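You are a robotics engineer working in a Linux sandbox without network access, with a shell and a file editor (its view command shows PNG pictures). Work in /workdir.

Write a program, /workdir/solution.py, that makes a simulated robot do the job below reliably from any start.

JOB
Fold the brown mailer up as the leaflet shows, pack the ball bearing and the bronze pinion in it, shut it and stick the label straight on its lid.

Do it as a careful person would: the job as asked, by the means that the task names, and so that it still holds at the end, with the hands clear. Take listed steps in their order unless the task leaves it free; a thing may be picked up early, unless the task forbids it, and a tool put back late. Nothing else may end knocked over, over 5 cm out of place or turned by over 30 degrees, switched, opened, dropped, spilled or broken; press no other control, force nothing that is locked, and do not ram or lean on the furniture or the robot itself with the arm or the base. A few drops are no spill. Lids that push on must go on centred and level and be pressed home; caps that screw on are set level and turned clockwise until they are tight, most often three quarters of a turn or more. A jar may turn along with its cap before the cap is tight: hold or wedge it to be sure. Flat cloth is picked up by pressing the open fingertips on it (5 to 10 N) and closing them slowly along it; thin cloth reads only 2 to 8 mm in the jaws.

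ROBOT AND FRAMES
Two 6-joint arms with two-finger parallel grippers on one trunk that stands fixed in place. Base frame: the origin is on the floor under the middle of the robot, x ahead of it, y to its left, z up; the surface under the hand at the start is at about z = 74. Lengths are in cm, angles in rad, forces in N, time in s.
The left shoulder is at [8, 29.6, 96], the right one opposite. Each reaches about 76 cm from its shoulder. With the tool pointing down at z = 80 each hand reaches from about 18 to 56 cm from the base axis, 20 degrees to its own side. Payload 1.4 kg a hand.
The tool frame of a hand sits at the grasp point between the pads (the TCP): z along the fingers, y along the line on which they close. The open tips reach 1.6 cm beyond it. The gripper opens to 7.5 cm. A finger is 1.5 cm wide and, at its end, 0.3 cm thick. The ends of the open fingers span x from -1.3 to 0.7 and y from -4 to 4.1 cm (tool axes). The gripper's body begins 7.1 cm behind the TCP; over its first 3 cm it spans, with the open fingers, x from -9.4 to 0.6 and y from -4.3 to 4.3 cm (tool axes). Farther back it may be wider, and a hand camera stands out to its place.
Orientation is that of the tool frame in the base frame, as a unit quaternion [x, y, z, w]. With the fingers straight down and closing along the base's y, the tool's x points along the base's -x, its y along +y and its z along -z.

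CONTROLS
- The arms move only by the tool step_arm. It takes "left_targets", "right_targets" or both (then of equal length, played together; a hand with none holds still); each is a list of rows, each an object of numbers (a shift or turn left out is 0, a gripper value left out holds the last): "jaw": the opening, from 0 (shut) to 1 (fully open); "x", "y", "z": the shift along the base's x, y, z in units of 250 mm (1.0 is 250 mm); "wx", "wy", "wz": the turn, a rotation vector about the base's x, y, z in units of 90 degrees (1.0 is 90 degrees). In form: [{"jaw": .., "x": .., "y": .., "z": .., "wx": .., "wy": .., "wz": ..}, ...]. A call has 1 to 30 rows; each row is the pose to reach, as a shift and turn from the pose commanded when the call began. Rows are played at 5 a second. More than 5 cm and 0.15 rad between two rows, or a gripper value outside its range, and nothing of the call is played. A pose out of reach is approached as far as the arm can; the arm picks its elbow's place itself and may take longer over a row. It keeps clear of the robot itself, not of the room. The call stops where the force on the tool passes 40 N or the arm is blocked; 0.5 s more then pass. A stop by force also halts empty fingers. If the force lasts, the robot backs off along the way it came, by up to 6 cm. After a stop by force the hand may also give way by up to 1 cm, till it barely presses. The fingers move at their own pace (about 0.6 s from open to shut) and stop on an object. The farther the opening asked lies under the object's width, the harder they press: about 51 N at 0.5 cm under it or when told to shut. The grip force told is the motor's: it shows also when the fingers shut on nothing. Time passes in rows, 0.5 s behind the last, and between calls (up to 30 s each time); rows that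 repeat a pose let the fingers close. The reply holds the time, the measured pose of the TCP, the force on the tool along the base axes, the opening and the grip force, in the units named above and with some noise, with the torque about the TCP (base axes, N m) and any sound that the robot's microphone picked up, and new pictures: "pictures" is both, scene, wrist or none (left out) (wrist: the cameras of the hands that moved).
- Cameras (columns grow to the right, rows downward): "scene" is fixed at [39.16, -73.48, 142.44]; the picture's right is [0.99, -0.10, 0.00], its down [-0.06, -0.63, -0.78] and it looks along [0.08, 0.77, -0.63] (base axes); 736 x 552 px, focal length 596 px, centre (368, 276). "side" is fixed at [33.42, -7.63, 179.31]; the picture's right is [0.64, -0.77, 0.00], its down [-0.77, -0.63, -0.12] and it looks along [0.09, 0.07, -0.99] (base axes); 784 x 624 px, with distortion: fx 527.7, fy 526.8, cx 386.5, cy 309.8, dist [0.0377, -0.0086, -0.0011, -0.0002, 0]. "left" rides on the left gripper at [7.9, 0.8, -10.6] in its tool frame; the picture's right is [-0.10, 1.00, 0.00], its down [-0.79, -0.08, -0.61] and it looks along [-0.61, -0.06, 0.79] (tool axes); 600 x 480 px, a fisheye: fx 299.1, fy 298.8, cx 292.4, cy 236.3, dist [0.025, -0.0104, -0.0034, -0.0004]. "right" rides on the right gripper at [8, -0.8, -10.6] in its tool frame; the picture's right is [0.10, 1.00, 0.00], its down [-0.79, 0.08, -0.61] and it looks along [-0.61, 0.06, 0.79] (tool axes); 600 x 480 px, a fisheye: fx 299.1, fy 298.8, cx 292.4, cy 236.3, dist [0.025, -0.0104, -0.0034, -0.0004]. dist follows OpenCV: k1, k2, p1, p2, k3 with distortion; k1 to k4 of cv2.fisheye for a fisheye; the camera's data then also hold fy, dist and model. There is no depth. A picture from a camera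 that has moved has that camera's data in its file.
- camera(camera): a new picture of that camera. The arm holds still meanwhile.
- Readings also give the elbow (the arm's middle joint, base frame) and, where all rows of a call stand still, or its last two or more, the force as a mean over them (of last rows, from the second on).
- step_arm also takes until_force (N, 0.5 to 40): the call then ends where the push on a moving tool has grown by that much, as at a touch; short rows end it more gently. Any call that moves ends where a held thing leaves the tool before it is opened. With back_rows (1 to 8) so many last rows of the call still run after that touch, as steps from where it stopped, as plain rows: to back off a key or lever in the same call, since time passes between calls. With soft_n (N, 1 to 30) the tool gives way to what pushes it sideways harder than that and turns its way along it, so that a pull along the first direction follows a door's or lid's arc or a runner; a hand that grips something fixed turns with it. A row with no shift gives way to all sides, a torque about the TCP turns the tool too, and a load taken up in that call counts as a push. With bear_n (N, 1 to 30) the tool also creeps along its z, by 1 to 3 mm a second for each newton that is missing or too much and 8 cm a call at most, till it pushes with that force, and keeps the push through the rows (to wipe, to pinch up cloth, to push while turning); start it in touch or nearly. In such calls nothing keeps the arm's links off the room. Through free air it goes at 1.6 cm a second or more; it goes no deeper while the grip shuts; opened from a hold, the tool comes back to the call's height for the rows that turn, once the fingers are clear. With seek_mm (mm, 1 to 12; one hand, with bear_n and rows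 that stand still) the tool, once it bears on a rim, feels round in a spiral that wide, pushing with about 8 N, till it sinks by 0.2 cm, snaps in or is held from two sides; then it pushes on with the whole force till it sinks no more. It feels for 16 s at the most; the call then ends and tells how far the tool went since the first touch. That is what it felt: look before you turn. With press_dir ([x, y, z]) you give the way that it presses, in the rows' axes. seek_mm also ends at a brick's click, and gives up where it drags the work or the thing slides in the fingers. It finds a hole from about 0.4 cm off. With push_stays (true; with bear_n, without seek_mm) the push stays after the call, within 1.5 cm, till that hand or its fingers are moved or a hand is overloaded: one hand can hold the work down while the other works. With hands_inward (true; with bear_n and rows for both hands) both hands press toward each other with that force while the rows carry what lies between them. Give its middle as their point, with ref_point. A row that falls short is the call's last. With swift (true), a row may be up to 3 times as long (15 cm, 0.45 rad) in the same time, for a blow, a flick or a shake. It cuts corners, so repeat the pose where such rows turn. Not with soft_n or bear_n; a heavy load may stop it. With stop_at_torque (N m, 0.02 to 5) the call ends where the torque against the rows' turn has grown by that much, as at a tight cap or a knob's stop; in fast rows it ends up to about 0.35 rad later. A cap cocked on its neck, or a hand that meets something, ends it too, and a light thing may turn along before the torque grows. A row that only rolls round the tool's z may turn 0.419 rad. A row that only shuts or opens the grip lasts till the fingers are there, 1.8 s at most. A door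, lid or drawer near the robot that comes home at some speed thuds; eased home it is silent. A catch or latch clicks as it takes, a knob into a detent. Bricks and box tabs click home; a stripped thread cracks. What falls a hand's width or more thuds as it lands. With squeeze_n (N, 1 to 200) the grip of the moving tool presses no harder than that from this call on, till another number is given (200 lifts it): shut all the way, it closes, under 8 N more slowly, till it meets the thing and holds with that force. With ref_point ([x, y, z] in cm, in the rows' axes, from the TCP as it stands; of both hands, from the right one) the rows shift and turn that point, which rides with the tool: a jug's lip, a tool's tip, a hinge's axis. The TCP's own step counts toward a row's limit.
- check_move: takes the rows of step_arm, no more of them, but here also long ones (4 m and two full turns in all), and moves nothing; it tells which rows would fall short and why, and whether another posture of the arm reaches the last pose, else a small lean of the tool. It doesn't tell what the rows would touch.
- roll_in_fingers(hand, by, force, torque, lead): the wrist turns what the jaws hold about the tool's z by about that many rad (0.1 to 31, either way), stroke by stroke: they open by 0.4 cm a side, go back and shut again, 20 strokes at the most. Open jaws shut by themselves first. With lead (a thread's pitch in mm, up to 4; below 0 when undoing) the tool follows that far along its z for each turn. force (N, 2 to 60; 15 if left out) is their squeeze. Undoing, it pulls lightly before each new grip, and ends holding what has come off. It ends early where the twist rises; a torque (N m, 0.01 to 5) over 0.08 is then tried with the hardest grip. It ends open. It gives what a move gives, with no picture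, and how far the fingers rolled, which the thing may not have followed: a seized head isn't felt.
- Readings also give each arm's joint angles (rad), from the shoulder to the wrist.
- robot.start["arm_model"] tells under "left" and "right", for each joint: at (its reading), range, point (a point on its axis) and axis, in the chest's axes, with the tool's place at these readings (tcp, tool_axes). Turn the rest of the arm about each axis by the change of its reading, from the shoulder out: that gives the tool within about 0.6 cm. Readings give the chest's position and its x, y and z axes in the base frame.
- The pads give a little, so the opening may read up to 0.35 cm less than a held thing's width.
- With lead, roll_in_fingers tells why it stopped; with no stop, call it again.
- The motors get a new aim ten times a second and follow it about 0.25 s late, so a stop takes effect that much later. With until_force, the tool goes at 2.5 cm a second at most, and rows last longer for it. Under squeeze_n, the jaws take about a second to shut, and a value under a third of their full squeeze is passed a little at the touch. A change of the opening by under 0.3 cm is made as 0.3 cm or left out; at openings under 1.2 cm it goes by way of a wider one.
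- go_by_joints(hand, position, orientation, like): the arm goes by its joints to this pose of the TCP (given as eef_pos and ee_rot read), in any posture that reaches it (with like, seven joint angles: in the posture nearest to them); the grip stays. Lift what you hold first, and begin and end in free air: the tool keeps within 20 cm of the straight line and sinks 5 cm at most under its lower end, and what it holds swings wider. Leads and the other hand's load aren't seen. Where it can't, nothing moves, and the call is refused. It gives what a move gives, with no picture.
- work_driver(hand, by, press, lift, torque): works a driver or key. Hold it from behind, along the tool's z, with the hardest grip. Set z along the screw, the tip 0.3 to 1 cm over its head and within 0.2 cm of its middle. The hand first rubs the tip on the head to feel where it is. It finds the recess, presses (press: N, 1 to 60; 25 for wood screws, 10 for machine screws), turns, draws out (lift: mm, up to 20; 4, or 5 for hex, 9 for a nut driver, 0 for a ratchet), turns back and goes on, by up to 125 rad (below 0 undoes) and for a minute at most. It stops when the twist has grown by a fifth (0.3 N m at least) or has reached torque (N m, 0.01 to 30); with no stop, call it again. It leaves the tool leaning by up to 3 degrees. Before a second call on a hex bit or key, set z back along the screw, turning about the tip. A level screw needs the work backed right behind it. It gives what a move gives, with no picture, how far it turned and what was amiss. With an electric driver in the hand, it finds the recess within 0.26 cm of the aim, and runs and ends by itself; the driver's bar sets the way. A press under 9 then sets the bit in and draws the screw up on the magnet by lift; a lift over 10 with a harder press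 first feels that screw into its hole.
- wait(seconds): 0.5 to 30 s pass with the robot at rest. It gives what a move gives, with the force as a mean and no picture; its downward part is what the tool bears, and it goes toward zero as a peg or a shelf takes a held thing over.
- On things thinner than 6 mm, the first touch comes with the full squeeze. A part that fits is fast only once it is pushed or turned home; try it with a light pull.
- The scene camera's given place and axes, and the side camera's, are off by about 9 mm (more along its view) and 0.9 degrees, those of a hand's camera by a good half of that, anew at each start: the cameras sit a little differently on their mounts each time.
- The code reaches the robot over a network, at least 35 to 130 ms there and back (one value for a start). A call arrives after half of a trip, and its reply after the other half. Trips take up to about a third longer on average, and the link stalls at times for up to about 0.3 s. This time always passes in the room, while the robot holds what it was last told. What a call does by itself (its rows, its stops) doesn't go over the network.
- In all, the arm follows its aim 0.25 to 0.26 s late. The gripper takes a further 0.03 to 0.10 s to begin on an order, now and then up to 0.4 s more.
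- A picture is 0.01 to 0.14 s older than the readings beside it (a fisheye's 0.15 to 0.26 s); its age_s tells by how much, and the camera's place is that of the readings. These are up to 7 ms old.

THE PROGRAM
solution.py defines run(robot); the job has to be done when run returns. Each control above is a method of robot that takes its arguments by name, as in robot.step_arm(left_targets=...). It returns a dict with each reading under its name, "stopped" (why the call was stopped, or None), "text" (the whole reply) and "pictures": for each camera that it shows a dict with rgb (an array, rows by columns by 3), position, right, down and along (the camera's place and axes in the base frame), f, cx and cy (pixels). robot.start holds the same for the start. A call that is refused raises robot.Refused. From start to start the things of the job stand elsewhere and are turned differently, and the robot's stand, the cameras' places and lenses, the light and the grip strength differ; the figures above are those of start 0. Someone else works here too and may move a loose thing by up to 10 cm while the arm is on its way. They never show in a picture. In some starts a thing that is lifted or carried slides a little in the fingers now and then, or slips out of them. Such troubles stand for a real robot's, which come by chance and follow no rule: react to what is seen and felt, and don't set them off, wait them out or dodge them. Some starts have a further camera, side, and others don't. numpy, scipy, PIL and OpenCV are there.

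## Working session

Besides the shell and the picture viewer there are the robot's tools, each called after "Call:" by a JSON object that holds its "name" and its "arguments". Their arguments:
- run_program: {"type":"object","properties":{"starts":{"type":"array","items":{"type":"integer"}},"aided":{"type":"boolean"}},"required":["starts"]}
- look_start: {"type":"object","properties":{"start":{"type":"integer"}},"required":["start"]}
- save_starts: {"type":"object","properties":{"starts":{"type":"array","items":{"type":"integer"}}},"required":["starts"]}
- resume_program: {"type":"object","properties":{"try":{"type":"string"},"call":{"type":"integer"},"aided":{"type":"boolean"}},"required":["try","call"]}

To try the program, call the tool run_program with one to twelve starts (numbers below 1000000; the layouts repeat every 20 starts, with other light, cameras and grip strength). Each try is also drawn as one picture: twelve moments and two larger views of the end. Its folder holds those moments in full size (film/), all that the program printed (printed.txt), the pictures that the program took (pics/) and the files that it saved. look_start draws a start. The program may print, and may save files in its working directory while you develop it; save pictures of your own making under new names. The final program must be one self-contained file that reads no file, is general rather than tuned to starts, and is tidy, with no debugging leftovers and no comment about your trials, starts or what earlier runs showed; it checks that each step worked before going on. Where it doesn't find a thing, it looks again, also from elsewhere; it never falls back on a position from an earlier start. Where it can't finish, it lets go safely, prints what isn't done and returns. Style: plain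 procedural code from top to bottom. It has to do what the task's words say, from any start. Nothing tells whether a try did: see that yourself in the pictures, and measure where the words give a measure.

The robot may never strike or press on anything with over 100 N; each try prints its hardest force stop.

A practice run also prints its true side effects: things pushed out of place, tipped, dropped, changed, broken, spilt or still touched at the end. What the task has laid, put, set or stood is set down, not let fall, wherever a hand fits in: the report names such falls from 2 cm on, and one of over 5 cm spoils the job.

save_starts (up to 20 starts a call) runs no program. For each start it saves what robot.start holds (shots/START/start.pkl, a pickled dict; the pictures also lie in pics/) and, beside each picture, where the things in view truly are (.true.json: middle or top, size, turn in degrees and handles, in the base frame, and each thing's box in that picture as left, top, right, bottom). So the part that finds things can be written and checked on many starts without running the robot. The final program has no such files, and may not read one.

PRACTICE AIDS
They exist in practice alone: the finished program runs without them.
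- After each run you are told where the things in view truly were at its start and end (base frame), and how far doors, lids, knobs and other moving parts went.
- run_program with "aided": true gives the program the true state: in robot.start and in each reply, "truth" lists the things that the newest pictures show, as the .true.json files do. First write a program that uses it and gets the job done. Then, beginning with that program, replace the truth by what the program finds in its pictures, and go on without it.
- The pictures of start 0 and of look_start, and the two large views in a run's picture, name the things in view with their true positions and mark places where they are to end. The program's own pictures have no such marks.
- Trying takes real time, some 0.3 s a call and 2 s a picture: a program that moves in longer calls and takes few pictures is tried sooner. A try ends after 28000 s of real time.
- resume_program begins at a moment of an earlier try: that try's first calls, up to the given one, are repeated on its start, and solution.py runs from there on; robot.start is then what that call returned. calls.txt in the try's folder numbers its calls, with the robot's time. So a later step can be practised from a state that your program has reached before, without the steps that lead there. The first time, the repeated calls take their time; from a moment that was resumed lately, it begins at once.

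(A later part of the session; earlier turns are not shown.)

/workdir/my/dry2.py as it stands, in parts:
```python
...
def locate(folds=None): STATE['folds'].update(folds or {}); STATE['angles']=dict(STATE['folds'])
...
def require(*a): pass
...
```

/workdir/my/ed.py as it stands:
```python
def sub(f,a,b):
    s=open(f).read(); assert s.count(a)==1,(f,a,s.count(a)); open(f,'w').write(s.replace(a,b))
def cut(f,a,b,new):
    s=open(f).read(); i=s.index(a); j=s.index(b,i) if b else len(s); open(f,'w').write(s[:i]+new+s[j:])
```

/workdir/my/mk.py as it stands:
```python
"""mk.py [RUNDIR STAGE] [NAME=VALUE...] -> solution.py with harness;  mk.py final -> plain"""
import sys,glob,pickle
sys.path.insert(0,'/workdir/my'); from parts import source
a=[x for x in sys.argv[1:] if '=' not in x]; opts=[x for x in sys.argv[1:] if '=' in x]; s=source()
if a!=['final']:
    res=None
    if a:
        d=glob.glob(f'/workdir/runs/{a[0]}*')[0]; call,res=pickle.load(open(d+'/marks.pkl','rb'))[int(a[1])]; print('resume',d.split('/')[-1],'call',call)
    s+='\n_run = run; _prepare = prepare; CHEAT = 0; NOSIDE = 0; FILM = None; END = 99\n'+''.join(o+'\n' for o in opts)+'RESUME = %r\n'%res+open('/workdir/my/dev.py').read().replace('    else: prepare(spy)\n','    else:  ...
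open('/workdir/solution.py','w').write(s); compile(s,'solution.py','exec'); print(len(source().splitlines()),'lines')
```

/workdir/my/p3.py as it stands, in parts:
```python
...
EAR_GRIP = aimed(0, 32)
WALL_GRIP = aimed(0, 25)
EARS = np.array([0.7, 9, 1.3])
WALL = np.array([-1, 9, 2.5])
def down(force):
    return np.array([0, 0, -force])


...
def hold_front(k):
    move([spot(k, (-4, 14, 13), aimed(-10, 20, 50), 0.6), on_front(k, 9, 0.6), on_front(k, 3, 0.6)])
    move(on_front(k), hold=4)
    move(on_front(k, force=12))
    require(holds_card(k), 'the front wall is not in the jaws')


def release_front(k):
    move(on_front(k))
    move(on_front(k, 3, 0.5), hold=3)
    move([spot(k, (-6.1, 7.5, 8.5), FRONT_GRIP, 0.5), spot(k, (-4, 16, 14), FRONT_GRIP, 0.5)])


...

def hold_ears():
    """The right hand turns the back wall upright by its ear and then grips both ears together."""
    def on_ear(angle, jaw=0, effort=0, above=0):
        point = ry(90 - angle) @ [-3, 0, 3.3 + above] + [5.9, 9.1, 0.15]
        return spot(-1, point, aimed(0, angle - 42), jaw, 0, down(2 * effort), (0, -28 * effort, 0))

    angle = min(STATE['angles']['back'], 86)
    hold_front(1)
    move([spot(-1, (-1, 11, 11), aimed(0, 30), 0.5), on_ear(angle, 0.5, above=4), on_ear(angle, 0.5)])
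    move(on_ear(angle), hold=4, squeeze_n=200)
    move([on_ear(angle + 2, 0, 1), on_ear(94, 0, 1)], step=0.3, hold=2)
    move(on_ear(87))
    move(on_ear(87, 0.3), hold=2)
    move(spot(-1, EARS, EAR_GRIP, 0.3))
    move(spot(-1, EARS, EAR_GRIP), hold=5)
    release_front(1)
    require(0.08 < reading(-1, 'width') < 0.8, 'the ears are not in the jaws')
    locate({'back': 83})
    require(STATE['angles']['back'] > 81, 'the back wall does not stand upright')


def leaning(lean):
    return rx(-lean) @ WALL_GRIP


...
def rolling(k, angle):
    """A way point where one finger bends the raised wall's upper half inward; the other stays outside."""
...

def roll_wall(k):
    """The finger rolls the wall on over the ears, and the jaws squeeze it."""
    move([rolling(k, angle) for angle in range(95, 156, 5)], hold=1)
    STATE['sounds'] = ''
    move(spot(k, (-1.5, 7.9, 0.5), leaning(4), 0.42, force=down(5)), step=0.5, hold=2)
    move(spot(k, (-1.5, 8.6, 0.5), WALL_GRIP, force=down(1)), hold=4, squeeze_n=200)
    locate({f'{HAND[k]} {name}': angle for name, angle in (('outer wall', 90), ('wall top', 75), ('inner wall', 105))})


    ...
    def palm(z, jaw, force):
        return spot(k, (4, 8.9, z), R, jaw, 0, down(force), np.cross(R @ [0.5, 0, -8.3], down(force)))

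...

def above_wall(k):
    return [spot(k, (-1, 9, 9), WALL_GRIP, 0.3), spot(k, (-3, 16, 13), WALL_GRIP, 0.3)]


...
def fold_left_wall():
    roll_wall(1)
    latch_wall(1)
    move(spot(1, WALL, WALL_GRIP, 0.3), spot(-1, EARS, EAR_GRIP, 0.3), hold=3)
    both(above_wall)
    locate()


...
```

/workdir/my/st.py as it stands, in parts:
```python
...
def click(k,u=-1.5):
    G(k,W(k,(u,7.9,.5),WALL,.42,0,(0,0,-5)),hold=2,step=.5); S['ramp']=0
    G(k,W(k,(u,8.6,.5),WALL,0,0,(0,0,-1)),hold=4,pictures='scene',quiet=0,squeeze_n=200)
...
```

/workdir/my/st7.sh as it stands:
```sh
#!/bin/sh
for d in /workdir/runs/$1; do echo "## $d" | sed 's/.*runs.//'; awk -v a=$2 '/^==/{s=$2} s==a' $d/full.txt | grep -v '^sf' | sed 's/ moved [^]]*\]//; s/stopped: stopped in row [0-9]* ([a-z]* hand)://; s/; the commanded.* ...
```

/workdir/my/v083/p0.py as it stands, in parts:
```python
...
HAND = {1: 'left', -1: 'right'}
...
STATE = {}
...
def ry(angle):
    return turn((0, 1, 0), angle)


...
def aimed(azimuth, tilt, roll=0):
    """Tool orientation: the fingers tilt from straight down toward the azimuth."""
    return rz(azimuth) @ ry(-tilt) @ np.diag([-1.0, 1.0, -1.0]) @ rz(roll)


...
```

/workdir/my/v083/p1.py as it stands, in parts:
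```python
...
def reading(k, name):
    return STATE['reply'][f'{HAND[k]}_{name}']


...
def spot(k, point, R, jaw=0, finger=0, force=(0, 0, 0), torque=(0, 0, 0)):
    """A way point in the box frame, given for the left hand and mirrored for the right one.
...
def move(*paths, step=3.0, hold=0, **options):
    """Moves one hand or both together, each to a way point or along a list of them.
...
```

```bash
cd /workdir/my; cat > e6.py <<'E'
from ed import *
cut('p3.py', 'def roll_wall(k):', 'def above_wall(k):', '''def palm(k, z, jaw, force=0):
    """A way point with the jaws astride a rolled wall, tilted so that the palm bears on its top."""
    R = aimed(0, 50)
    return spot(k, (4, 8.9, z), R, jaw, 0, down(force), np.cross(R @ [0.5, 0, -8.3], down(force)))


def roll_wall(k):
    """The finger rolls the wall on over the ears; the jaws squeeze it and slide along till the palm is on it."""
    move([rolling(k, angle) for angle in range(95, 156, 5)], hold=1)
    STATE['sounds'] = ''
    move(spot(k, (-1.5, 7.9, 0.5), leaning(4), 0.42, force=down(5)), step=0.5, hold=2)
    move(spot(k, (-1.5, 8.6, 0.5), WALL_GRIP, force=down(1)), hold=4, squeeze_n=200)
    locate({f'{HAND[k]} {name}': angle for name, angle in (('outer wall', 90), ('wall top', 75), ('inner wall', 105))})
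    move(spot(k, (-1.5, 8.9, 0.8), WALL_GRIP, 0.19), hold=2)
    move([spot(k, (0.5, 8.9, 2), aimed(0, 35), 0.19), palm(k, 2.6, 0.19), palm(k, 2.1, 0.19, 1)], hold=1)


def latch_wall(k):
    """Presses the rolled wall down while the jaws hold it lightly, till its tabs click."""
    for width in (0.9, 0.84, 0.96, 0.87):
        move(palm(k, 2.1, width / 7.5, 1), hold=3)
        for force in (6, 11, 16, 21):
            move(palm(k, 1.7, width / 7.5, force), hold=1)
        move(palm(k, 1.7, 0.19, force), hold=3)
        move(palm(k, 2.1, 0.19, 1))
        if STATE['sounds'].count('click') >= 2:
            break
    move(palm(k, 2.6, 0.25))
    require('click' in STATE['sounds'], 'the tabs do not click')
    folds = {'wall top': 90, 'inner wall': 89, 'front ear': 90, 'back ear': 90}
    locate({'back': 88, 'front': 88, **{f'{HAND[k]} {name}': angle for name, angle in folds.items()}})


''')
sub('p3.py', '''    roll_wall(1)
    latch_wall(1)
    move(spot(1, WALL, WALL_GRIP, 0.3), spot(-1, EARS, EAR_GRIP, 0.3), hold=3)
''', '''    """Rolls and latches the wall; the ears are let go first, as they must give way under its top."""
    roll_wall(1)
    move(spot(-1, EARS, EAR_GRIP, 0.3), hold=3)
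    latch_wall(1)
    move(spot(1, WALL, WALL_GRIP, 0.3), hold=1)
''')
E
python3 e6.py; sed -n '/^def palm/,/^def grip_wall/p' p3.py | grep -c "def above_wall"; python3 dry2.py 2 "usecal(2)"; python3 mk.py 'FILM=(7,7)' END=8 NOSIDE=2
```

```text
1
1 crease the back wall right table -6.5 58 plate
2 fold the front wall right table -3.9 65 plate
9 fold the right wall right table -0.6 166 plate
16 peel the label right feeder 0.6 242 fp row 4 [ 44.5 -35.   82.9] [ 51.5 -31.8  77.7]
calls 264
1406 lines
```

Call:
{"name": "run_program", "arguments": {"starts": [26914,11235,8172,3066,4088,33], "aided": true}}

```text
start 26914: the program ran to its end; ended at 398 s after 256 calls; force stops 0; side effects: none; picture: runs/085_start26914/film.png
truly, at the start (base frame, cm): brown mailer middle [43.2, 3.0, 74.1], turned -76.0 degrees; ball bearing middle [45.0, 35.2, 76.0], turned -87.0 degrees; brown mailer inside top [43.6, 3.1, 74.3], turned -76.0 degrees; bronze pinion middle [55.0, 35.7, 76.0], turned -87.0 degrees; label middle [50.5, -33.2, 81.5], turned -68.0 degrees; brown mailer right front ear middle [37.4, -10.4, 74.1], turned to -0.0 degrees (shut 90.0, open 0.0); brown mailer front wall middle [34.6, 0.9, 74.1], turned to 0.0 degrees (shut 90.0, open 0.0); brown mailer right outer wall middle [46.2, -9.1, 74.1], turned to -0.0 degrees (shut 90.0, open 0.0); brown mailer right wall top middle [47.0, -12.4, 74.1], turned to 0.0 degrees (shut 90.0, open 0.0); brown mailer right inner wall middle [47.7, -15.6, 74.1], turned to 0.0 degrees (shut 90.0, open 0.0); brown mailer left front ear middle [31.9, 12.2, 74.1], turned to -0.0 degrees (shut 90.0, open 0.0); brown mailer right back ear middle [54.5, -6.2, 74.1], turned to 0.0 degrees (shut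 90.0, open 0.0); brown mailer back wall middle [51.9, 5.1, 74.1], turned to -0.0 degrees (shut 90.0, open 0.0); brown mailer left outer wall middle [40.3, 15.0, 74.1], turned to -0.0 degrees (shut 90.0, open 0.0); brown mailer left wall top middle [39.5, 18.3, 74.1], turned to 0.0 degrees (shut 90.0, open 0.0); label feeder middle [54.7, -31.5, 77.7], turned -68.0 degrees
truly, at the end (base frame, cm): brown mailer middle [39.7, 2.7, 74.1], turned -93.0 degrees; ball bearing middle [45.0, 35.2, 76.0], turned -87.0 degrees; brown mailer inside top [40.1, 2.7, 74.3], turned -93.0 degrees; bronze pinion middle [55.0, 35.7, 76.0], turned -87.0 degrees; label middle [50.5, -33.2, 81.5], turned -68.0 degrees; brown mailer left wall top middle [40.1, 11.8, 80.2], turned to 91.0 degrees (shut 90.0, open 0.0); brown mailer left lid wing middle [46.5, 12.9, 86.1], turned to 0.0 degrees (shut 90.0, open 0.0); brown mailer right lid wing middle [45.5, -8.0, 86.1], turned to 0.1 degrees (shut 90.0, open 0.0); brown mailer right front ear middle [35.8, -6.3, 77.2], turned to 85.7 degrees (shut 90.0, open 0.0); brown mailer left front ear middle [36.8, 11.9, 77.2], turned to 89.5 degrees (shut 90.0, open 0.0); brown mailer left outer wall middle [40.2, 12.1, 77.2], turned to 89.5 degrees (shut 90.0, open 0.0); brown mailer left inner wall middle [40.1, 11.4, 77.2], turned to 88.3 degrees (shut 90.0, open 0.0); brown mailer right wall top middle [38.9, -13.0, 74.2], turned to 0.0 degrees (shut 90.0, open 0.0); brown mailer right inner wall middle [38.7, -16.3, 74.2], turned to 0.4 degrees (shut 90.0, open 0.0); brown mailer right back ear middle [42.6, -6.6, 77.2], turned to 86.5 degrees (shut 90.0, open 0.0); brown mailer left back ear middle [43.5, 11.6, 77.2], turned to 89.5 degrees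 (shut 90.0, open 0.0)
truly, parts that move: brown mailer right front ear turns from 90 (shut) to 0 (open) degrees: -0 at the start, -78.1 to 163.1 on the way, 85.7 at the end; brown mailer front wall turns from 90 (shut) to 0 (open) degrees: 0 at the start, 0 to 161.2 on the way, 88 at the end; brown mailer right outer wall turns from 90 (shut) to 0 (open) degrees: -0 at the start, -0.4 to 2.3 on the way, 0.3 at the end; brown mailer right wall top turns from 90 (shut) to 0 (open) degrees: 0 at the start, -0.2 to 0.1 on the way, 0 at the end; brown mailer right inner wall turns from 90 (shut) to 0 (open) degrees: 0 at the start, 0 to 0.4 on the way, 0.4 at the end; brown mailer left front ear turns from 90 (shut) to 0 (open) degrees: -0 at the start, -78.1 to 162.7 on the way, 89.5 at the end; brown mailer right back ear turns from 90 (shut) to 0 (open) degrees: 0 at the start, -26.5 to 166.9 on the way, 86.5 at the end; brown mailer back wall turns from 90 (shut) to 0 (open) degrees: -0 at the start, -0 to 148.6 on the way, 87.9 at the end

start 11235: the program ran to its end; ended at 381 s after 232 calls; force stops 0; side effects: none; picture: runs/085_start11235/film.png
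truly, at the start (base frame, cm): brown mailer middle [43.9, -0.9, 74.1], turned -73.0 degrees; ball bearing middle [44.1, 34.2, 76.0], turned -85.0 degrees; brown mailer inside top [44.3, -0.8, 74.3], turned -73.0 degrees; bronze pinion middle [54.1, 35.1, 76.0], turned -85.0 degrees; label middle [48.5, -31.9, 81.5], turned -89.0 degrees; brown mailer left inner wall middle [38.3, 17.4, 74.1], turned to 0.0 degrees (shut 90.0, open 0.0); brown mailer left wall top middle [39.3, 14.2, 74.1], turned to 0.0 degrees (shut 90.0, open 0.0); brown mailer right front ear middle [38.9, -14.6, 74.1], turned to -0.0 degrees (shut 90.0, open 0.0); brown mailer front wall middle [35.4, -3.5, 74.1], turned to 0.0 degrees (shut 90.0, open 0.0); brown mailer left outer wall middle [40.3, 11.0, 74.1], turned to -0.0 degrees (shut 90.0, open 0.0); brown mailer left front ear middle [32.1, 7.6, 74.1], turned to -0.0 degrees (shut 90.0, open 0.0); brown mailer left back ear middle [49.0, 12.8, 74.1], turned to 0.0 degrees (shut 90.0, open 0.0); brown mailer right outer wall middle [47.5, -12.8, 74.1], turned to -0.0 degrees (shut 90.0, open 0.0); brown mailer right wall top middle [48.5, -16.0, 74.1], turned to 0.0 degrees (shut 90.0, open 0.0); brown mailer right inner wall middle [49.5, -19.2, 74.1], turned to 0.0 degrees (shut 90.0, open 0.0); parts board middle [49.1, 34.6, 74.6], turned -85.0 degrees
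truly, at the end (base frame, cm): brown mailer middle [37.8, 3.7, 74.2], turned -88.0 degrees; ball bearing middle [44.1, 34.2, 76.0], turned -85.0 degrees; brown mailer inside top [38.2, 3.7, 74.3], turned -88.0 degrees; bronze pinion middle [54.1, 35.1, 76.0], turned -85.0 degrees; label middle [48.5, -31.9, 81.5], turned -89.0 degrees; brown mailer left wall top middle [37.6, 12.7, 80.2], turned to 92.1 degrees (shut 90.0, open 0.0); brown mailer left lid wing middle [43.8, 14.4, 86.1], turned to 0.0 degrees (shut 90.0, open 0.0); brown mailer right lid wing middle [44.4, -6.5, 86.1], turned to 0.1 degrees (shut 90.0, open 0.0); brown mailer right front ear middle [34.7, -5.5, 77.2], turned to 86.4 degrees (shut 90.0, open 0.0); brown mailer left front ear middle [34.2, 12.6, 77.2], turned to 89.5 degrees (shut 90.0, open 0.0); brown mailer left outer wall middle [37.5, 13.1, 77.2], turned to 89.5 degrees (shut 90.0, open 0.0); brown mailer left inner wall middle [37.6, 12.4, 77.2], turned to 87.2 degrees (shut 90.0, open 0.0); brown mailer right wall top middle [38.3, -12.1, 74.2], turned to 0.1 degrees (shut 90.0, open 0.0); brown mailer right back ear middle [41.5, -5.3, 77.2], turned to 87.4 degrees (shut 90.0, open 0.0); brown mailer left back ear middle [40.9, 12.8, 77.2], turned to 89.5 degrees (shut 90.0, open 0.0); brown mailer right inner wall middle [38.4, -15.4, 74.2], turned to 0.3 degrees (shut 90.0, open 0.0)
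truly, parts that move: brown mailer left inner wall turns from 90 (shut) to 0 (open) degrees: 0 at the start, 0 to 108.6 on the way, 87.2 at the end; brown mailer left wall top turns from 90 (shut) to 0 (open) degrees: 0 at the start, 0 to 98 on the way, 92.1 at the end; brown mailer right front ear turns from 90 (shut) to 0 (open) degrees: -0 at the start, -78.4 to 163 on the way, 86.4 at the end; brown mailer front wall turns from 90 (shut) to 0 (open) degrees: 0 at the start, 0 to 161.3 on the way, 88 at the end; brown mailer left outer wall turns from 90 (shut) to 0 (open) degrees: -0 at the start, -0 to 90.2 on the way, 89.5 at the end; brown mailer left front ear turns from 90 (shut) to 0 (open) degrees: -0 at the start, -78.4 to 162.8 on the way, 89.5 at the end; brown mailer left back ear turns from 90 (shut) to 0 (open) degrees: 0 at the start, -33.7 to 172 on the way, 89.5 at the end; brown mailer right outer wall turns from 90 (shut) to 0 (open) degrees: -0 at the start, -0.6 to 2.3 on the way, -0.1 at the end

start 8172: the program ran to its end; ended at 408 s after 260 calls; force stops 0; side effects: none; picture: runs/085_start8172/film.png
truly, at the start (base frame, cm): brown mailer middle [44.1, 4.8, 74.1], turned -115.0 degrees; ball bearing middle [46.0, 33.1, 76.0], turned -92.0 degrees; brown mailer inside top [44.5, 4.7, 74.3], turned -115.0 degrees; bronze pinion middle [56.0, 32.7, 76.0], turned -92.0 degrees; label middle [46.0, -28.9, 81.5], turned -110.0 degrees; brown mailer right inner wall middle [36.0, -12.5, 74.1], turned to 0.0 degrees (shut 90.0, open 0.0); brown mailer right wall top middle [37.4, -9.5, 74.1], turned to 0.0 degrees (shut 90.0, open 0.0); brown mailer right outer wall middle [38.8, -6.4, 74.1], turned to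 -0.0 degrees (shut 90.0, open 0.0); brown mailer left front ear middle [41.1, 19.1, 74.1], turned to -0.0 degrees (shut 90.0, open 0.0); brown mailer right front ear middle [31.2, -1.9, 74.1], turned to -0.0 degrees (shut 90.0, open 0.0); brown mailer right back ear middle [47.2, -9.4, 74.1], turned to 0.0 degrees (shut 90.0, open 0.0); brown mailer front wall middle [36.0, 8.6, 74.1], turned to 0.0 degrees (shut 90.0, open 0.0); brown mailer left outer wall middle [49.4, 16.1, 74.1], turned to -0.0 degrees (shut 90.0, open 0.0); brown mailer left wall top middle [50.8, 19.1, 74.1], turned to 0.0 degrees (shut 90.0, open 0.0); brown mailer left inner wall middle [52.2, 22.1, 74.1], turned to 0.0 degrees (shut 90.0, open 0.0); parts board middle [51.0, 32.9, 74.6], turned -92.0 degrees
truly, at the end (base frame, cm): brown mailer middle [38.0, 3.5, 74.1], turned -85.0 degrees; ball bearing middle [46.0, 33.1, 76.0], turned -92.0 degrees; brown mailer inside top [38.4, 3.5, 74.3], turned -85.0 degrees; bronze pinion middle [56.0, 32.7, 76.0], turned -92.0 degrees; label middle [46.0, -28.9, 81.5], turned -110.0 degrees; brown mailer left lid wing middle [44.6, 14.6, 86.0], turned to 0.0 degrees (shut 90.0, open 0.0); brown mailer left wall top middle [36.9, 16.5, 79.3], turned to 46.5 degrees (shut 90.0, open 0.0); brown mailer left inner wall middle [37.1, 13.5, 80.4], turned to 65.8 degrees (shut 90.0, open 0.0); label feeder middle [50.3, -30.5, 77.7], turned -110.0 degrees; brown mailer right inner wall middle [39.7, -15.6, 74.3], turned to 1.1 degrees (shut 90.0, open 0.0); brown mailer left outer wall middle [37.0, 14.7, 76.6], turned to 51.9 degrees (shut 90.0, open 0.0); brown mailer right lid wing middle [46.5, -6.3, 86.0], turned to 0.1 degrees (shut 90.0, open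 0.0); brown mailer left back ear middle [40.9, 13.0, 77.4], turned to 85.9 degrees (shut 90.0, open 0.0); brown mailer left front ear middle [33.6, 12.2, 77.4], turned to 87.1 degrees (shut 90.0, open 0.0); brown mailer right wall top middle [39.4, -12.2, 74.2], turned to 1.0 degrees (shut 90.0, open 0.0); parts board middle [51.0, 32.9, 74.6], turned -92.0 degrees
truly, parts that move: brown mailer right inner wall turns from 90 (shut) to 0 (open) degrees: 0 at the start, 0 to 1.1 on the way, 1.1 at the end; brown mailer right wall top turns from 90 (shut) to 0 (open) degrees: 0 at the start, -0.2 to 1 on the way, 1 at the end; brown mailer right outer wall turns from 90 (shut) to 0 (open) degrees: -0 at the start, -0.2 to 2.3 on the way, 0.4 at the end; brown mailer left front ear turns from 90 (shut) to 0 (open) degrees: -0 at the start, -78.2 to 163 on the way, 87.1 at the end; brown mailer right front ear turns from 90 (shut) to 0 (open) degrees: -0 at the start, -78.2 to 162.5 on the way, 79.1 at the end; brown mailer right back ear turns from 90 (shut) to 0 (open) degrees: 0 at the start, -25.2 to 164.6 on the way, 83.8 at the end; brown mailer front wall turns from 90 (shut) to 0 (open) degrees: 0 at the start, 0 to 161.3 on the way, 82.9 at the end; brown mailer left outer wall turns from 90 (shut) to 0 (open) degrees: -0 at the start, -0 to 90.4 on the way, 51.9 at the end
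Could not fold the left wall: the tabs do not click.
Not done: fold the left wall, raise the right wall, fold the right wall, pack the ball bearing, pack the bronze pinion, crease the wings, fold the wings, fold the tuck flap, shut the lid, peel the label, stick the label on

start 3066: the program ran to its end; ended at 390 s after 239 calls; force stops 0; side effects: none; picture: runs/085_start3066/film.png
truly, at the start (base frame, cm): brown mailer middle [45.4, 4.3, 74.1], turned -113.0 degrees; ball bearing middle [46.0, 34.4, 76.0], turned -86.0 degrees; brown mailer inside top [45.8, 4.2, 74.3], turned -113.0 degrees; bronze pinion middle [55.9, 35.1, 76.0], turned -86.0 degrees; label middle [48.5, -27.5, 81.5], turned -68.0 degrees; brown mailer right front ear middle [32.7, -2.9, 74.1], turned to -0.0 degrees (shut 90.0, open 0.0); brown mailer right inner wall middle [37.9, -13.2, 74.1], turned to 0.0 degrees (shut 90.0, open 0.0); brown mailer right wall top middle [39.2, -10.2, 74.1], turned to 0.0 degrees (shut 90.0, open 0.0); brown mailer right outer wall middle [40.5, -7.1, 74.1], turned to -0.0 degrees (shut 90.0, open 0.0); brown mailer front wall middle [37.2, 7.9, 74.1], turned to 0.0 degrees (shut 90.0, open 0.0); brown mailer right back ear middle [48.9, -9.8, 74.1], turned to 0.0 degrees (shut 90.0, open 0.0); brown mailer back wall middle [53.7, 0.8, 74.1], turned to -0.0 degrees (shut 90.0, open 0.0); brown mailer left front ear middle [41.9, 18.5, 74.1], turned to -0.0 degrees (shut 90.0, open 0.0); label feeder middle [52.7, -25.8, 77.7], turned -68.0 degrees; brown mailer right lid wing middle [57.7, -12.3, 74.1], turned to 0.0 degrees (shut 90.0, open 0.0); parts board middle [50.9, 34.7, 74.6], turned -86.0 degrees
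truly, at the end (base frame, cm): brown mailer middle [37.6, 3.4, 74.1], turned -88.0 degrees; ball bearing middle [46.0, 34.4, 76.0], turned -86.0 degrees; brown mailer inside top [38.0, 3.4, 74.3], turned -88.0 degrees; bronze pinion middle [55.9, 35.1, 76.0], turned -86.0 degrees; label middle [48.5, -27.5, 81.5], turned -68.0 degrees; brown mailer left wall top middle [37.3, 12.4, 80.2], turned to 93.0 degrees (shut 90.0, open 0.0); brown mailer right lid wing middle [44.2, -6.8, 86.1], turned to 0.1 degrees (shut 90.0, open 0.0); brown mailer left lid wing middle [43.5, 14.1, 86.1], turned to 0.0 degrees (shut 90.0, open 0.0); brown mailer right front ear middle [34.5, -5.8, 77.2], turned to 86.7 degrees (shut 90.0, open 0.0); brown mailer left front ear middle [33.9, 12.3, 77.2], turned to 89.5 degrees (shut 90.0, open 0.0); brown mailer left outer wall middle [37.3, 12.8, 77.2], turned to 89.5 degrees (shut 90.0, open 0.0); brown mailer left inner wall middle [37.3, 12.1, 77.2], turned to 86.3 degrees (shut 90.0, open 0.0); brown mailer right wall top middle [38.1, -12.4, 74.2], turned to 0.2 degrees (shut 90.0, open 0.0); brown mailer right back ear middle [41.3, -5.7, 77.2], turned to 85.6 degrees (shut 90.0, open 0.0); brown mailer right inner wall middle [38.2, -15.7, 74.2], turned to 0.3 degrees (shut 90.0, open 0.0); brown mailer left back ear middle [40.7, 12.5, 77.2], turned to 89.5 degrees (shut 90.0, open 0.0)
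truly, parts that move: brown mailer right front ear turns from 90 (shut) to 0 (open) degrees: -0 at the start, -78.9 to 163.3 on the way, 86.7 at the end; brown mailer right inner wall turns from 90 (shut) to 0 (open) degrees: 0 at the start, 0 to 0.3 on the way, 0.3 at the end; brown mailer right wall top turns from 90 (shut) to 0 (open) degrees: 0 at the start, -0.2 to 0.2 on the way, 0.2 at the end; brown mailer right outer wall turns from 90 (shut) to 0 (open) degrees: -0 at the start, -0.7 to 2.3 on the way, 0 at the end; brown mailer front wall turns from 90 (shut) to 0 (open) degrees: 0 at the start, 0 to 161.5 on the way, 88 at the end; brown mailer right back ear turns from 90 (shut) to 0 (open) degrees: 0 at the start, -31.3 to 166 on the way, 85.6 at the end; brown mailer back wall turns from 90 (shut) to 0 (open) degrees: -0 at the start, -0 to 150.4 on the way, 88 at the end; brown mailer left front ear turns from 90 (shut) to 0 (open) degrees: -0 at the start, -78.9 to 165.2 on the way, 89.5 at the end

start 4088: the program ran to its end; ended at 378 s after 254 calls; force stops 0; side effects: none; picture: runs/085_start4088/film.png
truly, at the start (base frame, cm): brown mailer middle [45.0, 4.8, 74.1], turned -107.0 degrees; ball bearing middle [44.1, 35.1, 76.0], turned -90.0 degrees; brown mailer inside top [45.4, 4.7, 74.3], turned -107.0 degrees; bronze pinion middle [54.1, 35.1, 76.0], turned -90.0 degrees; label middle [47.1, -28.9, 81.5], turned -99.0 degrees; brown mailer right front ear middle [33.2, -3.7, 74.1], turned to -0.0 degrees (shut 90.0, open 0.0); brown mailer left front ear middle [39.9, 18.5, 74.1], turned to -0.0 degrees (shut 90.0, open 0.0); brown mailer right wall top middle [40.4, -10.3, 74.1], turned to 0.0 degrees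 (shut 90.0, open 0.0); brown mailer right outer wall middle [41.4, -7.0, 74.1], turned to -0.0 degrees (shut 90.0, open 0.0); brown mailer right inner wall middle [39.4, -13.5, 74.1], turned to 0.0 degrees (shut 90.0, open 0.0); brown mailer front wall middle [36.4, 7.4, 74.1], turned to 0.0 degrees (shut 90.0, open 0.0); brown mailer left outer wall middle [48.6, 16.7, 74.1], turned to -0.0 degrees (shut 90.0, open 0.0); brown mailer left wall top middle [49.6, 19.9, 74.1], turned to 0.0 degrees (shut 90.0, open 0.0); brown mailer left inner wall middle [50.6, 23.1, 74.1], turned to 0.0 degrees (shut 90.0, open 0.0); brown mailer right back ear middle [50.0, -8.9, 74.1], turned to 0.0 degrees (shut 90.0, open 0.0); parts board middle [49.1, 35.1, 74.6], turned -90.0 degrees
truly, at the end (base frame, cm): brown mailer middle [38.4, 3.4, 74.1], turned -89.0 degrees; ball bearing middle [44.1, 35.1, 76.0], turned -90.0 degrees; brown mailer inside top [38.8, 3.4, 74.3], turned -89.0 degrees; bronze pinion middle [54.1, 35.1, 76.0], turned -90.0 degrees; label middle [47.1, -28.9, 81.5], turned -99.0 degrees; brown mailer left wall top middle [38.3, 12.4, 80.2], turned to 91.1 degrees (shut 90.0, open 0.0); brown mailer left lid wing middle [44.6, 14.0, 86.1], turned to 0.0 degrees (shut 90.0, open 0.0); brown mailer right lid wing middle [44.8, -7.0, 86.1], turned to 0.1 degrees (shut 90.0, open 0.0); brown mailer left front ear middle [34.9, 12.4, 77.2], turned to 89.5 degrees (shut 90.0, open 0.0); brown mailer right front ear middle [35.2, -5.8, 77.2], turned to 85.6 degrees (shut 90.0, open 0.0); brown mailer left outer wall middle [38.3, 12.8, 77.2], turned to 89.5 degrees (shut 90.0, open 0.0); brown mailer left inner wall middle [38.3, 12.1, 77.2], turned to 88.2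 degrees (shut 90.0, open 0.0); brown mailer right wall top middle [38.6, -12.4, 74.2], turned to -0.0 degrees (shut 90.0, open 0.0); brown mailer right inner wall middle [38.7, -15.7, 74.2], turned to 0.3 degrees (shut 90.0, open 0.0); brown mailer left back ear middle [41.7, 12.5, 77.2], turned to 89.5 degrees (shut 90.0, open 0.0); brown mailer right back ear middle [41.9, -5.8, 77.2], turned to 85.0 degrees (shut 90.0, open 0.0)
truly, parts that move: brown mailer right front ear turns from 90 (shut) to 0 (open) degrees: -0 at the start, -76.8 to 161.6 on the way, 85.6 at the end; brown mailer left front ear turns from 90 (shut) to 0 (open) degrees: -0 at the start, -76.8 to 163.4 on the way, 89.5 at the end; brown mailer right wall top turns from 90 (shut) to 0 (open) degrees: 0 at the start, -0.2 to 0.1 on the way, -0 at the end; brown mailer right outer wall turns from 90 (shut) to 0 (open) degrees: -0 at the start, -0.3 to 2.1 on the way, 0 at the end; brown mailer right inner wall turns from 90 (shut) to 0 (open) degrees: 0 at the start, 0 to 0.3 on the way, 0.3 at the end; brown mailer front wall turns from 90 (shut) to 0 (open) degrees: 0 at the start, 0 to 160.9 on the way, 88 at the end; brown mailer left outer wall turns from 90 (shut) to 0 (open) degrees: -0 at the start, -0 to 90.3 on the way, 89.5 at the end; brown mailer left wall top turns from 90 (shut) to 0 (open) degrees: 0 at the start, 0 to 95.1 on the way, 91.1 at the end

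start 33: the program ran to its end; ended at 384 s after 246 calls; force stops 0; side effects: none; picture: runs/085_start33/film.png
truly, at the start (base frame, cm): brown mailer middle [42.6, 0.7, 74.1], turned -76.0 degrees; ball bearing middle [45.3, 34.1, 76.0], turned -91.0 degrees; brown mailer inside top [43.0, 0.8, 74.3], turned -76.0 degrees; bronze pinion middle [55.3, 34.0, 76.0], turned -91.0 degrees; label middle [43.4, -33.5, 81.5], turned -83.0 degrees; brown mailer front wall middle [34.0, -1.5, 74.1], turned to 0.0 degrees (shut 90.0, open 0.0); brown mailer right front ear middle [36.9, -12.7, 74.1], turned to -0.0 degrees (shut 90.0, open 0.0); brown mailer left front ear middle [31.2, 9.8, 74.1], turned to -0.0 degrees (shut 90.0, open 0.0); brown mailer right outer wall middle [45.7, -11.3, 74.1], turned to -0.0 degrees (shut 90.0, open 0.0); brown mailer right wall top middle [46.5, -14.6, 74.1], turned to 0.0 degrees (shut 90.0, open 0.0); brown mailer right inner wall middle [47.3, -17.8, 74.1], turned to 0.0 degrees (shut 90.0, open 0.0); brown mailer left outer wall middle [39.6, 12.7, 74.1], turned to -0.0 degrees (shut 90.0, open 0.0); parts board middle [50.3, 34.0, 74.6], turned -91.0 degrees; brown mailer right back ear middle [54.0, -8.4, 74.1], turned to 0.0 degrees (shut 90.0, open 0.0); brown mailer back wall middle [51.3, 2.9, 74.1], turned to -0.0 degrees (shut 90.0, open 0.0); brown mailer left wall top middle [38.7, 16.0, 74.1], turned to 0.0 degrees (shut 90.0, open 0.0)
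truly, at the end (base frame, cm): brown mailer middle [37.9, 3.0, 74.1], turned -90.0 degrees; ball bearing middle [45.3, 34.1, 76.0], turned -91.0 degrees; brown mailer inside top [38.3, 3.0, 74.3], turned -90.0 degrees; bronze pinion middle [55.3, 34.0, 76.0], turned -91.0 degrees; label middle [43.4, -33.5, 81.5], turned -83.0 degrees; brown mailer left wall top middle [38.0, 12.1, 80.2], turned to 92.3 degrees (shut 90.0, open 0.0); brown mailer right lid wing middle [44.1, -7.5, 86.1], turned to 0.1 degrees (shut 90.0, open 0.0); brown mailer left lid wing middle [44.3, 13.4, 86.1], turned to 0.0 degrees (shut 90.0, open 0.0); brown mailer right front ear middle [34.5, -6.1, 77.2], turned to 86.1 degrees (shut 90.0, open 0.0); brown mailer left front ear middle [34.6, 12.1, 77.2], turned to 89.5 degrees (shut 90.0, open 0.0); brown mailer left outer wall middle [38.0, 12.4, 77.2], turned to 89.5 degrees (shut 90.0, open 0.0); brown mailer left inner wall middle [38.0, 11.7, 77.2], turned to 87.1 degrees (shut 90.0, open 0.0); brown mailer right wall top middle [37.8, -12.8, 74.2], turned to 0.0 degrees (shut 90.0, open 0.0); brown mailer right back ear middle [41.2, -6.2, 77.2], turned to 85.6 degrees (shut 90.0, open 0.0); brown mailer right inner wall middle [37.8, -16.1, 74.2], turned to 0.2 degrees (shut 90.0, open 0.0); brown mailer right outer wall middle [37.8, -9.4, 74.2], turned to 0.1 degrees (shut 90.0, open 0.0)
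truly, parts that move: brown mailer front wall turns from 90 (shut) to 0 (open) degrees: 0 at the start, 0 to 161.5 on the way, 88.1 at the end; brown mailer right front ear turns from 90 (shut) to 0 (open) degrees: -0 at the start, -78.9 to 162.8 on the way, 86.1 at the end; brown mailer left front ear turns from 90 (shut) to 0 (open) degrees: -0 at the start, -78.9 to 162.8 on the way, 89.5 at the end; brown mailer right outer wall turns from 90 (shut) to 0 (open) degrees: -0 at the start, -0.3 to 2.3 on the way, 0.1 at the end; brown mailer right wall top turns from 90 (shut) to 0 (open) degrees: 0 at the start, -0.2 to 0.1 on the way, 0 at the end; brown mailer right inner wall turns from 90 (shut) to 0 (open) degrees: 0 at the start, 0 to 0.3 on the way, 0.2 at the end; brown mailer left outer wall turns from 90 (shut) to 0 (open) degrees: -0 at the start, -0 to 90.3 on the way, 89.5 at the end; brown mailer right back ear turns from 90 (shut) to 0 (open) degrees: 0 at the start, -30.1 to 166.1 on the way, 85.6 at the end
```

```bash
cd /workdir/my; sh st7.sh '085_start8172' 7 | sed 's/ z\[[^]]*\]//g' | head -24; for s in 26914 11235 3066 4088 33; do sh st7.sh "085_start$s" 7 | sed 's/ z\[[^]]*\]//g' | sed -n '1p;7,14p'; done
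```

```text
085_start8172
== 7 fold the left wall @ 214
215 l F[-3 2 3] w3.0 g2 ltip[-0.6 8 2.5] [36.5 2.8 3.2] t1 lfe=89 low=89 lwt=85 liw=67 lbe=89
216 l F[0 1 3] w2.98 g0 ltip[-0.8 8 0.1] [36.3 3.2 3.2] t1 liw=76
217 l F[-1 3 3] w0.84 g56 ltip[-0.7 8.9 0.4] [36.6 3.3 2.2] t1 rfe=92 rbe=91 low=90 lwt=70 liw=110
 @220 box [36.4 3.2 2.] n269 ERR [-0.1 -0.1 -0.2] [36.6 3.3 2.2] t1 | lwt:75/70 liw:105/110
221 l F[2 -1 -2] w1.44 g0 ltip[-1.8 9.1 0.6] [36.6 3.3 2.2] t1 liw=109
222 l F[-1 1 2] w1.42 g2 ltip[0.2 9 1.3] [38.4 3.6 -3.8] t2 rfe=86 rbe=87 liw=108
223 r F[1 1 -1] w2.2 g0 rtip[-0.8 -9.8 0.8] [38.5 3.7 -2.8] t1 rbe=84 liw=106
224 l F[0 0 1] w0.9 g16 ltip[0.4 9.1 1.3] [39.2 3.6 1.2] t0 liw=111
225 l F[-3 1 8] w0.92 g6 ltip[0.2 8.9 1.1] [39.2 3.7 1.2] t0 lwt=69
226 l F[-4 2 15] w0.92 g7 ltip[0.1 8.9 0.9] [39.2 3.7 1.2] t0 
227 l F[-3 1 18] w0.92 g6 ltip[0.1 8.9 0.8] [39.2 3.7 1.2] t0 
228 l F[-3 0 23] w0.92 g7 ltip[-0.1 8.9 0.6] [39.2 3.7 1.2] t0 
229 l F[-2 1 21] w1.44 g1 ltip[-0.3 8.8 0.5] [39.2 3.8 0.2] t0 FR=83 liw=108
230 l F[2 -1 -2] w1.44 g1 ltip[0.2 8.8 1.5] [39.3 3.9 0.2] t1 liw=106
231 l F[0 -1 0] w0.88 g23 ltip[0.1 9.1 1.4] [39.4 3.7 1.2] t1 liw=111
232 l F[-2 1 5] w0.88 g23 ltip[-0 9.1 0.9] [39.3 3.7 1.2] t0 lwt=70
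233 l F[-2 0 10] w0.88 g23 ltip[-0.1 9.1 0.8] [39.3 3.7 1.2] t0 
234 l F[-2 1 14] w0.88 g23 ltip[-0.2 9 0.7] [39.3 3.7 1.2] t0 
235 l F[-2 -1 18] w0.88 g23 ltip[-0.3 8.9 0.5] [39.3 3.7 1.2] t0 
236 l F[0 -1 17] w1.38 g0 ltip[-0.2 8.8 0.5] [39.2 3.7 1.2] t0 liw=107
237 l F[0 0 -2] w1.39 g1 ltip[0.1 8.7 1.2] [39.2 3.9 1.2] t1 
238 l F[0 1 -1] w0.92 g7 ltip[0 9 1.3] [39.3 3.7 1.2] t1 liw=111
085_start26914
234 l F[3 -2 -1] w1.54 g0 ltip[-1.6 8.5 0.7] [37.4 3.7 -0.2] t0 rfe=90 liw=107
235 l F[-1 0 1] w1.37 g0 ltip[1.2 8.9 1.7] [39. 3.6 -4.2] t2 rfe=86 rbe=87
236 r F[2 2 -1] w2.21 g0 rtip[-0.2 -9.7 0.9] [38.9 3.6 -4.2] t0 
237 l F[-1 1 2] w1.06 g3 the held thing left the tool ltip[1.3 9 1.7] [39.3 3.5 -2.2] t0 liw=109
238 l F[1 -1 0] w0.94 g6 r F[0 -1 0] w2.21 g0 the held thing left the tool ltip[1.2 8.8 1.7] rtip[-1.3 -9.4 0.8] [39.4 3.4 -1.2] t0 liw=111
239 l F[-1 1 2] w0.91 g6 r F[1 0 -1] w2.21 g0 ltip[1.2 8.8 1.7] rtip[-1.2 -9.3 0.9] [39.4 3.4 -1.2] t0 
240 l F[-1 -1 11] w0.94 g6 ltip[1.3 8.9 1.6] [39.4 3.4 -1.2] t0 lwt=74 liw=106
241 l F[-1 1 13] w0.94 g6 ltip[1.2 8.9 1.4] [39.4 3.4 -1.2] t0 lwt=78 liw=102
085_start11235
214 l F[1 0 -1] w1.44 g0 ltip[-1.9 9.2 0.6] [38.6 3.2 1.4] t0 liw=102 lwt=77
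215 l F[2 0 2] w1.44 g0 heard: click, click ltip[3.6 9.2 1.6] [38.6 3.2 1.4] t0 liw=99 lwt=80
216 r F[0 2 0] w2.2 g0 rtip[0.4 -9.1 0.9] [38.7 3.2 1.4] t0 rfe=86 BA=88 rbe=88
217 l F[0 0 1] w0.94 g2 ltip[3.5 9.1 1.6] [38.7 3.3 1.4] t0 
218 l F[-2 1 14] w0.86 g52 ltip[3.4 9.1 1.5] [38.7 3.3 1.4] t0 lfe=90
219 l F[-2 0 20] w0.86 g53 ltip[3.4 9.1 1.5] [38.7 3.3 1.4] t0 
220 l F[-2 1 25] w0.86 g52 ltip[3.3 9.2 1.5] [38.7 3.3 1.4] t0 
221 l F[-1 1 26] w0.86 g53 ltip[2.9 9.5 1] [38.7 3.3 1.4] t0 
085_start3066
221 l F[1 -1 -2] w1.46 g0 ltip[-2 9.1 0.6] [37.6 2.8 1.1] t0 liw=101 lwt=78
222 l F[1 0 1] w1.46 g0 ltip[3.3 9.3 1.5] [37.6 2.8 1.1] t0 
223 r F[1 2 -1] w2.21 g0 rtip[0.5 -9.3 1.1] [37.6 2.8 2.1] t0 rfe=87 rbe=86 liw=100 lwt=79
224 l F[0 0 0] w1.3 g0 heard: click, click ltip[3.3 9.2 1.6] [37.6 2.9 1.1] t0 BA=88 liw=98 lwt=81
225 l F[-3 1 8] w0.84 g53 ltip[3.3 9.1 1.6] [37.6 2.9 1.1] t0 
226 l F[-3 2 15] w0.84 g53 ltip[3.2 9.3 1.4] [37.6 2.9 1.1] t0 
227 l F[-3 1 20] w0.84 g52 ltip[3.1 9.2 1.3] [37.6 2.9 1.1] t0 
228 l F[-4 2 23] w0.86 g52 ltip[3.1 9.4 1.2] [37.6 2.9 1.1] t0 
085_start4088
234 l F[2 0 0] w1.44 g0 ltip[-1.9 8.9 0.5] [37.9 3.2 0.8] t0 lwt=70
235 l F[0 0 2] w1.44 g0 ltip[2.7 9 1.7] [38.4 3.4 -2.2] t1 rfe=88 rbe=88
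236 r F[2 0 -3] w2.2 g0 rtip[0.4 -9.6 1] [38.4 3.4 -2.2] t0 rfe=86 rbe=85
237 l F[-1 0 2] w0.94 g3 ltip[2.7 9.1 1.7] [38.8 3.2 0.8] t0 lwt=71
238 l F[-2 0 10] w0.94 g3 heard: click, click ltip[2.7 9 1.5] [38.8 3.2 0.8] t0 lwt=81 liw=100 BA=86
239 l F[-3 2 15] w0.94 g3 ltip[2.7 9.2 1.4] [38.8 3.2 0.8] t0 BA=88
240 l F[-1 -1 18] w0.94 g4 ltip[2.6 9 1.4] [38.8 3.2 0.8] t0 lwt=83 liw=97
241 l F[-2 1 22] w0.94 g4 ltip[2.5 9.2 1.2] [38.8 3.2 0.8] t0 lwt=90 liw=90
085_start33
226 l F[2 -1 -1] w1.45 g0 ltip[-1.5 8.8 0.8] [37.7 3.4 1.] t0 rfe=91 rbe=91 lwt=76 liw=103
227 l F[0 0 1] w1.45 g0 ltip[3.5 8.9 1.6] [37.7 3.4 1.] t0 lwt=78 liw=101
228 r F[1 2 0] w2.2 g0 rtip[0.3 -9.4 0.8] [37.7 3.4 1.] t0 rfe=86 rbe=86
229 l F[-1 2 1] w0.96 g4 ltip[3.5 8.8 1.6] [37.7 3.5 1.] t0 lwt=79
230 l F[-3 1 11] w0.93 g3 heard: click, click ltip[3.5 8.9 1.5] [37.7 3.5 1.] t0 BA=87 lwt=80
231 l F[-2 1 14] w0.93 g3 ltip[3.4 8.9 1.4] [37.7 3.5 1.] t0 liw=100
232 l F[-2 0 18] w0.96 g3 ltip[3.4 8.9 1.3] [37.7 3.5 1.] t0 lwt=84 liw=96
233 l F[-1 1 22] w0.96 g4 ltip[3.3 9.1 1] [37.7 3.5 1.] t0 lwt=91 liw=90
```

```bash
cd /workdir/my
cp v083/p3.py p3.py; cat > e6.py <<'E'
from ed import *
cut('p3.py', 'def hold_ears():', 'def leaning(lean):', '''def hold_ears():
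    """The left hand turns the back wall upright by its ear, and the right one grips its own two ears together."""
    def on_ear(angle, jaw=0, effort=0, above=0):
        point = ry(90 - angle) @ [-3, 0, 3.3 + above] + [5.9, 9.1, 0.15]
        return spot(1, point, aimed(0, angle - 42), jaw, 0, down(2 * (jaw == 0)), (0, -28 * effort, 0))

    angle, clear = min(STATE['angles']['back'], 86), spot(1, (-1, 11, 11), aimed(0, 30), 0.5)
    hold_front(-1)
    move([clear, on_ear(angle, 0.5, above=4), on_ear(angle, 0.5)])
    move(on_ear(angle), hold=4, squeeze_n=200)
    move([on_ear(angle + 2, 0, 1), on_ear(94, 0, 1)], step=0.3, hold=2)
    move(on_ear(88, 0, 0.3))
    release_front(-1)
    move(above_wall(-1)[::-1] + [spot(-1, EARS, EAR_GRIP, 0.3)])
    move(spot(-1, EARS, EAR_GRIP), hold=5, squeeze_n=200)
    move(on_ear(88, 0.5), hold=3)
    move([on_ear(88, 0.5, above=4), clear])
    require(0.08 < reading(-1, 'width') < 0.8, 'the ears are not in the jaws')
    locate({'back': 86})
    require(STATE['angles']['back'] > 83, 'the back wall does not stand upright')


''')
sub('p3.py', '''        if STATE['sounds'].count('click') >= 2:
            break
    move(palm(2.6, 0.25, 0))
''', '''        if STATE['sounds'].count('click') >= 2:
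            break
        locate()
        move(palm(2.8, 0.22, 0), hold=1)
    move(palm(2.6, 0.25, 0))
''')
E
python3 e6.py; python3 dry2.py 2 "usecal(2)"; python3 dry2.py 7 "usecal(7)";  python3 mk.py 'FILM=(6,9)' END=10 NOSIDE=2
```

```text
1 crease the back wall right table -6.5 58 plate
2 fold the front wall right table -3.9 65 plate
9 fold the right wall right table -0.6 166 plate
16 peel the label right feeder 0.6 242 fp row 4 [ 44.5 -35.   82.9] [ 51.5 -31.8  77.7]
calls 264
1 crease the back wall right table -6.1 58 plate
2 fold the front wall right table -3.5 65 plate
9 fold the right wall right table -0.1 167 plate
16 peel the label right feeder 0.6 236 fp row 4 [ 47.5 -25.   83. ] [ 53.9 -28.9  77.7]
17 stick the label on arms 1.5 239 fm fm {'left': 1.0, 'right': 0.3}
calls 258
1406 lines
```

```bash
cd /workdir/my; cat > e6.py <<'E'
from ed import *
sub('p3.py', 'down(2 * (jaw == 0))', 'down(2 * effort)')
sub('p3.py', 'move(on_ear(88, 0, 0.3))', 'move(on_ear(88, 0, 0.4))')
sub('p3.py', '    move(above_wall(-1)[::-1] + [spot(-1, EARS, EAR_GRIP, 0.3)])\n', '    move([spot(-1, point, EAR_GRIP, 0.5) for point in ((-1, 9.2, 9), EARS)])\n')
E
python3 e6.py; python3 dry2.py 2 "usecal(2)"; python3 mk.py 'FILM=(6,9)' END=10 NOSIDE=2
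```

```text
1 crease the back wall right table -6.5 58 plate
2 fold the front wall right table -3.9 65 plate
9 fold the right wall right table -0.6 166 plate
16 peel the label right feeder 0.6 242 fp row 4 [ 44.5 -35.   82.9] [ 51.5 -31.8  77.7]
calls 264
1406 lines
```

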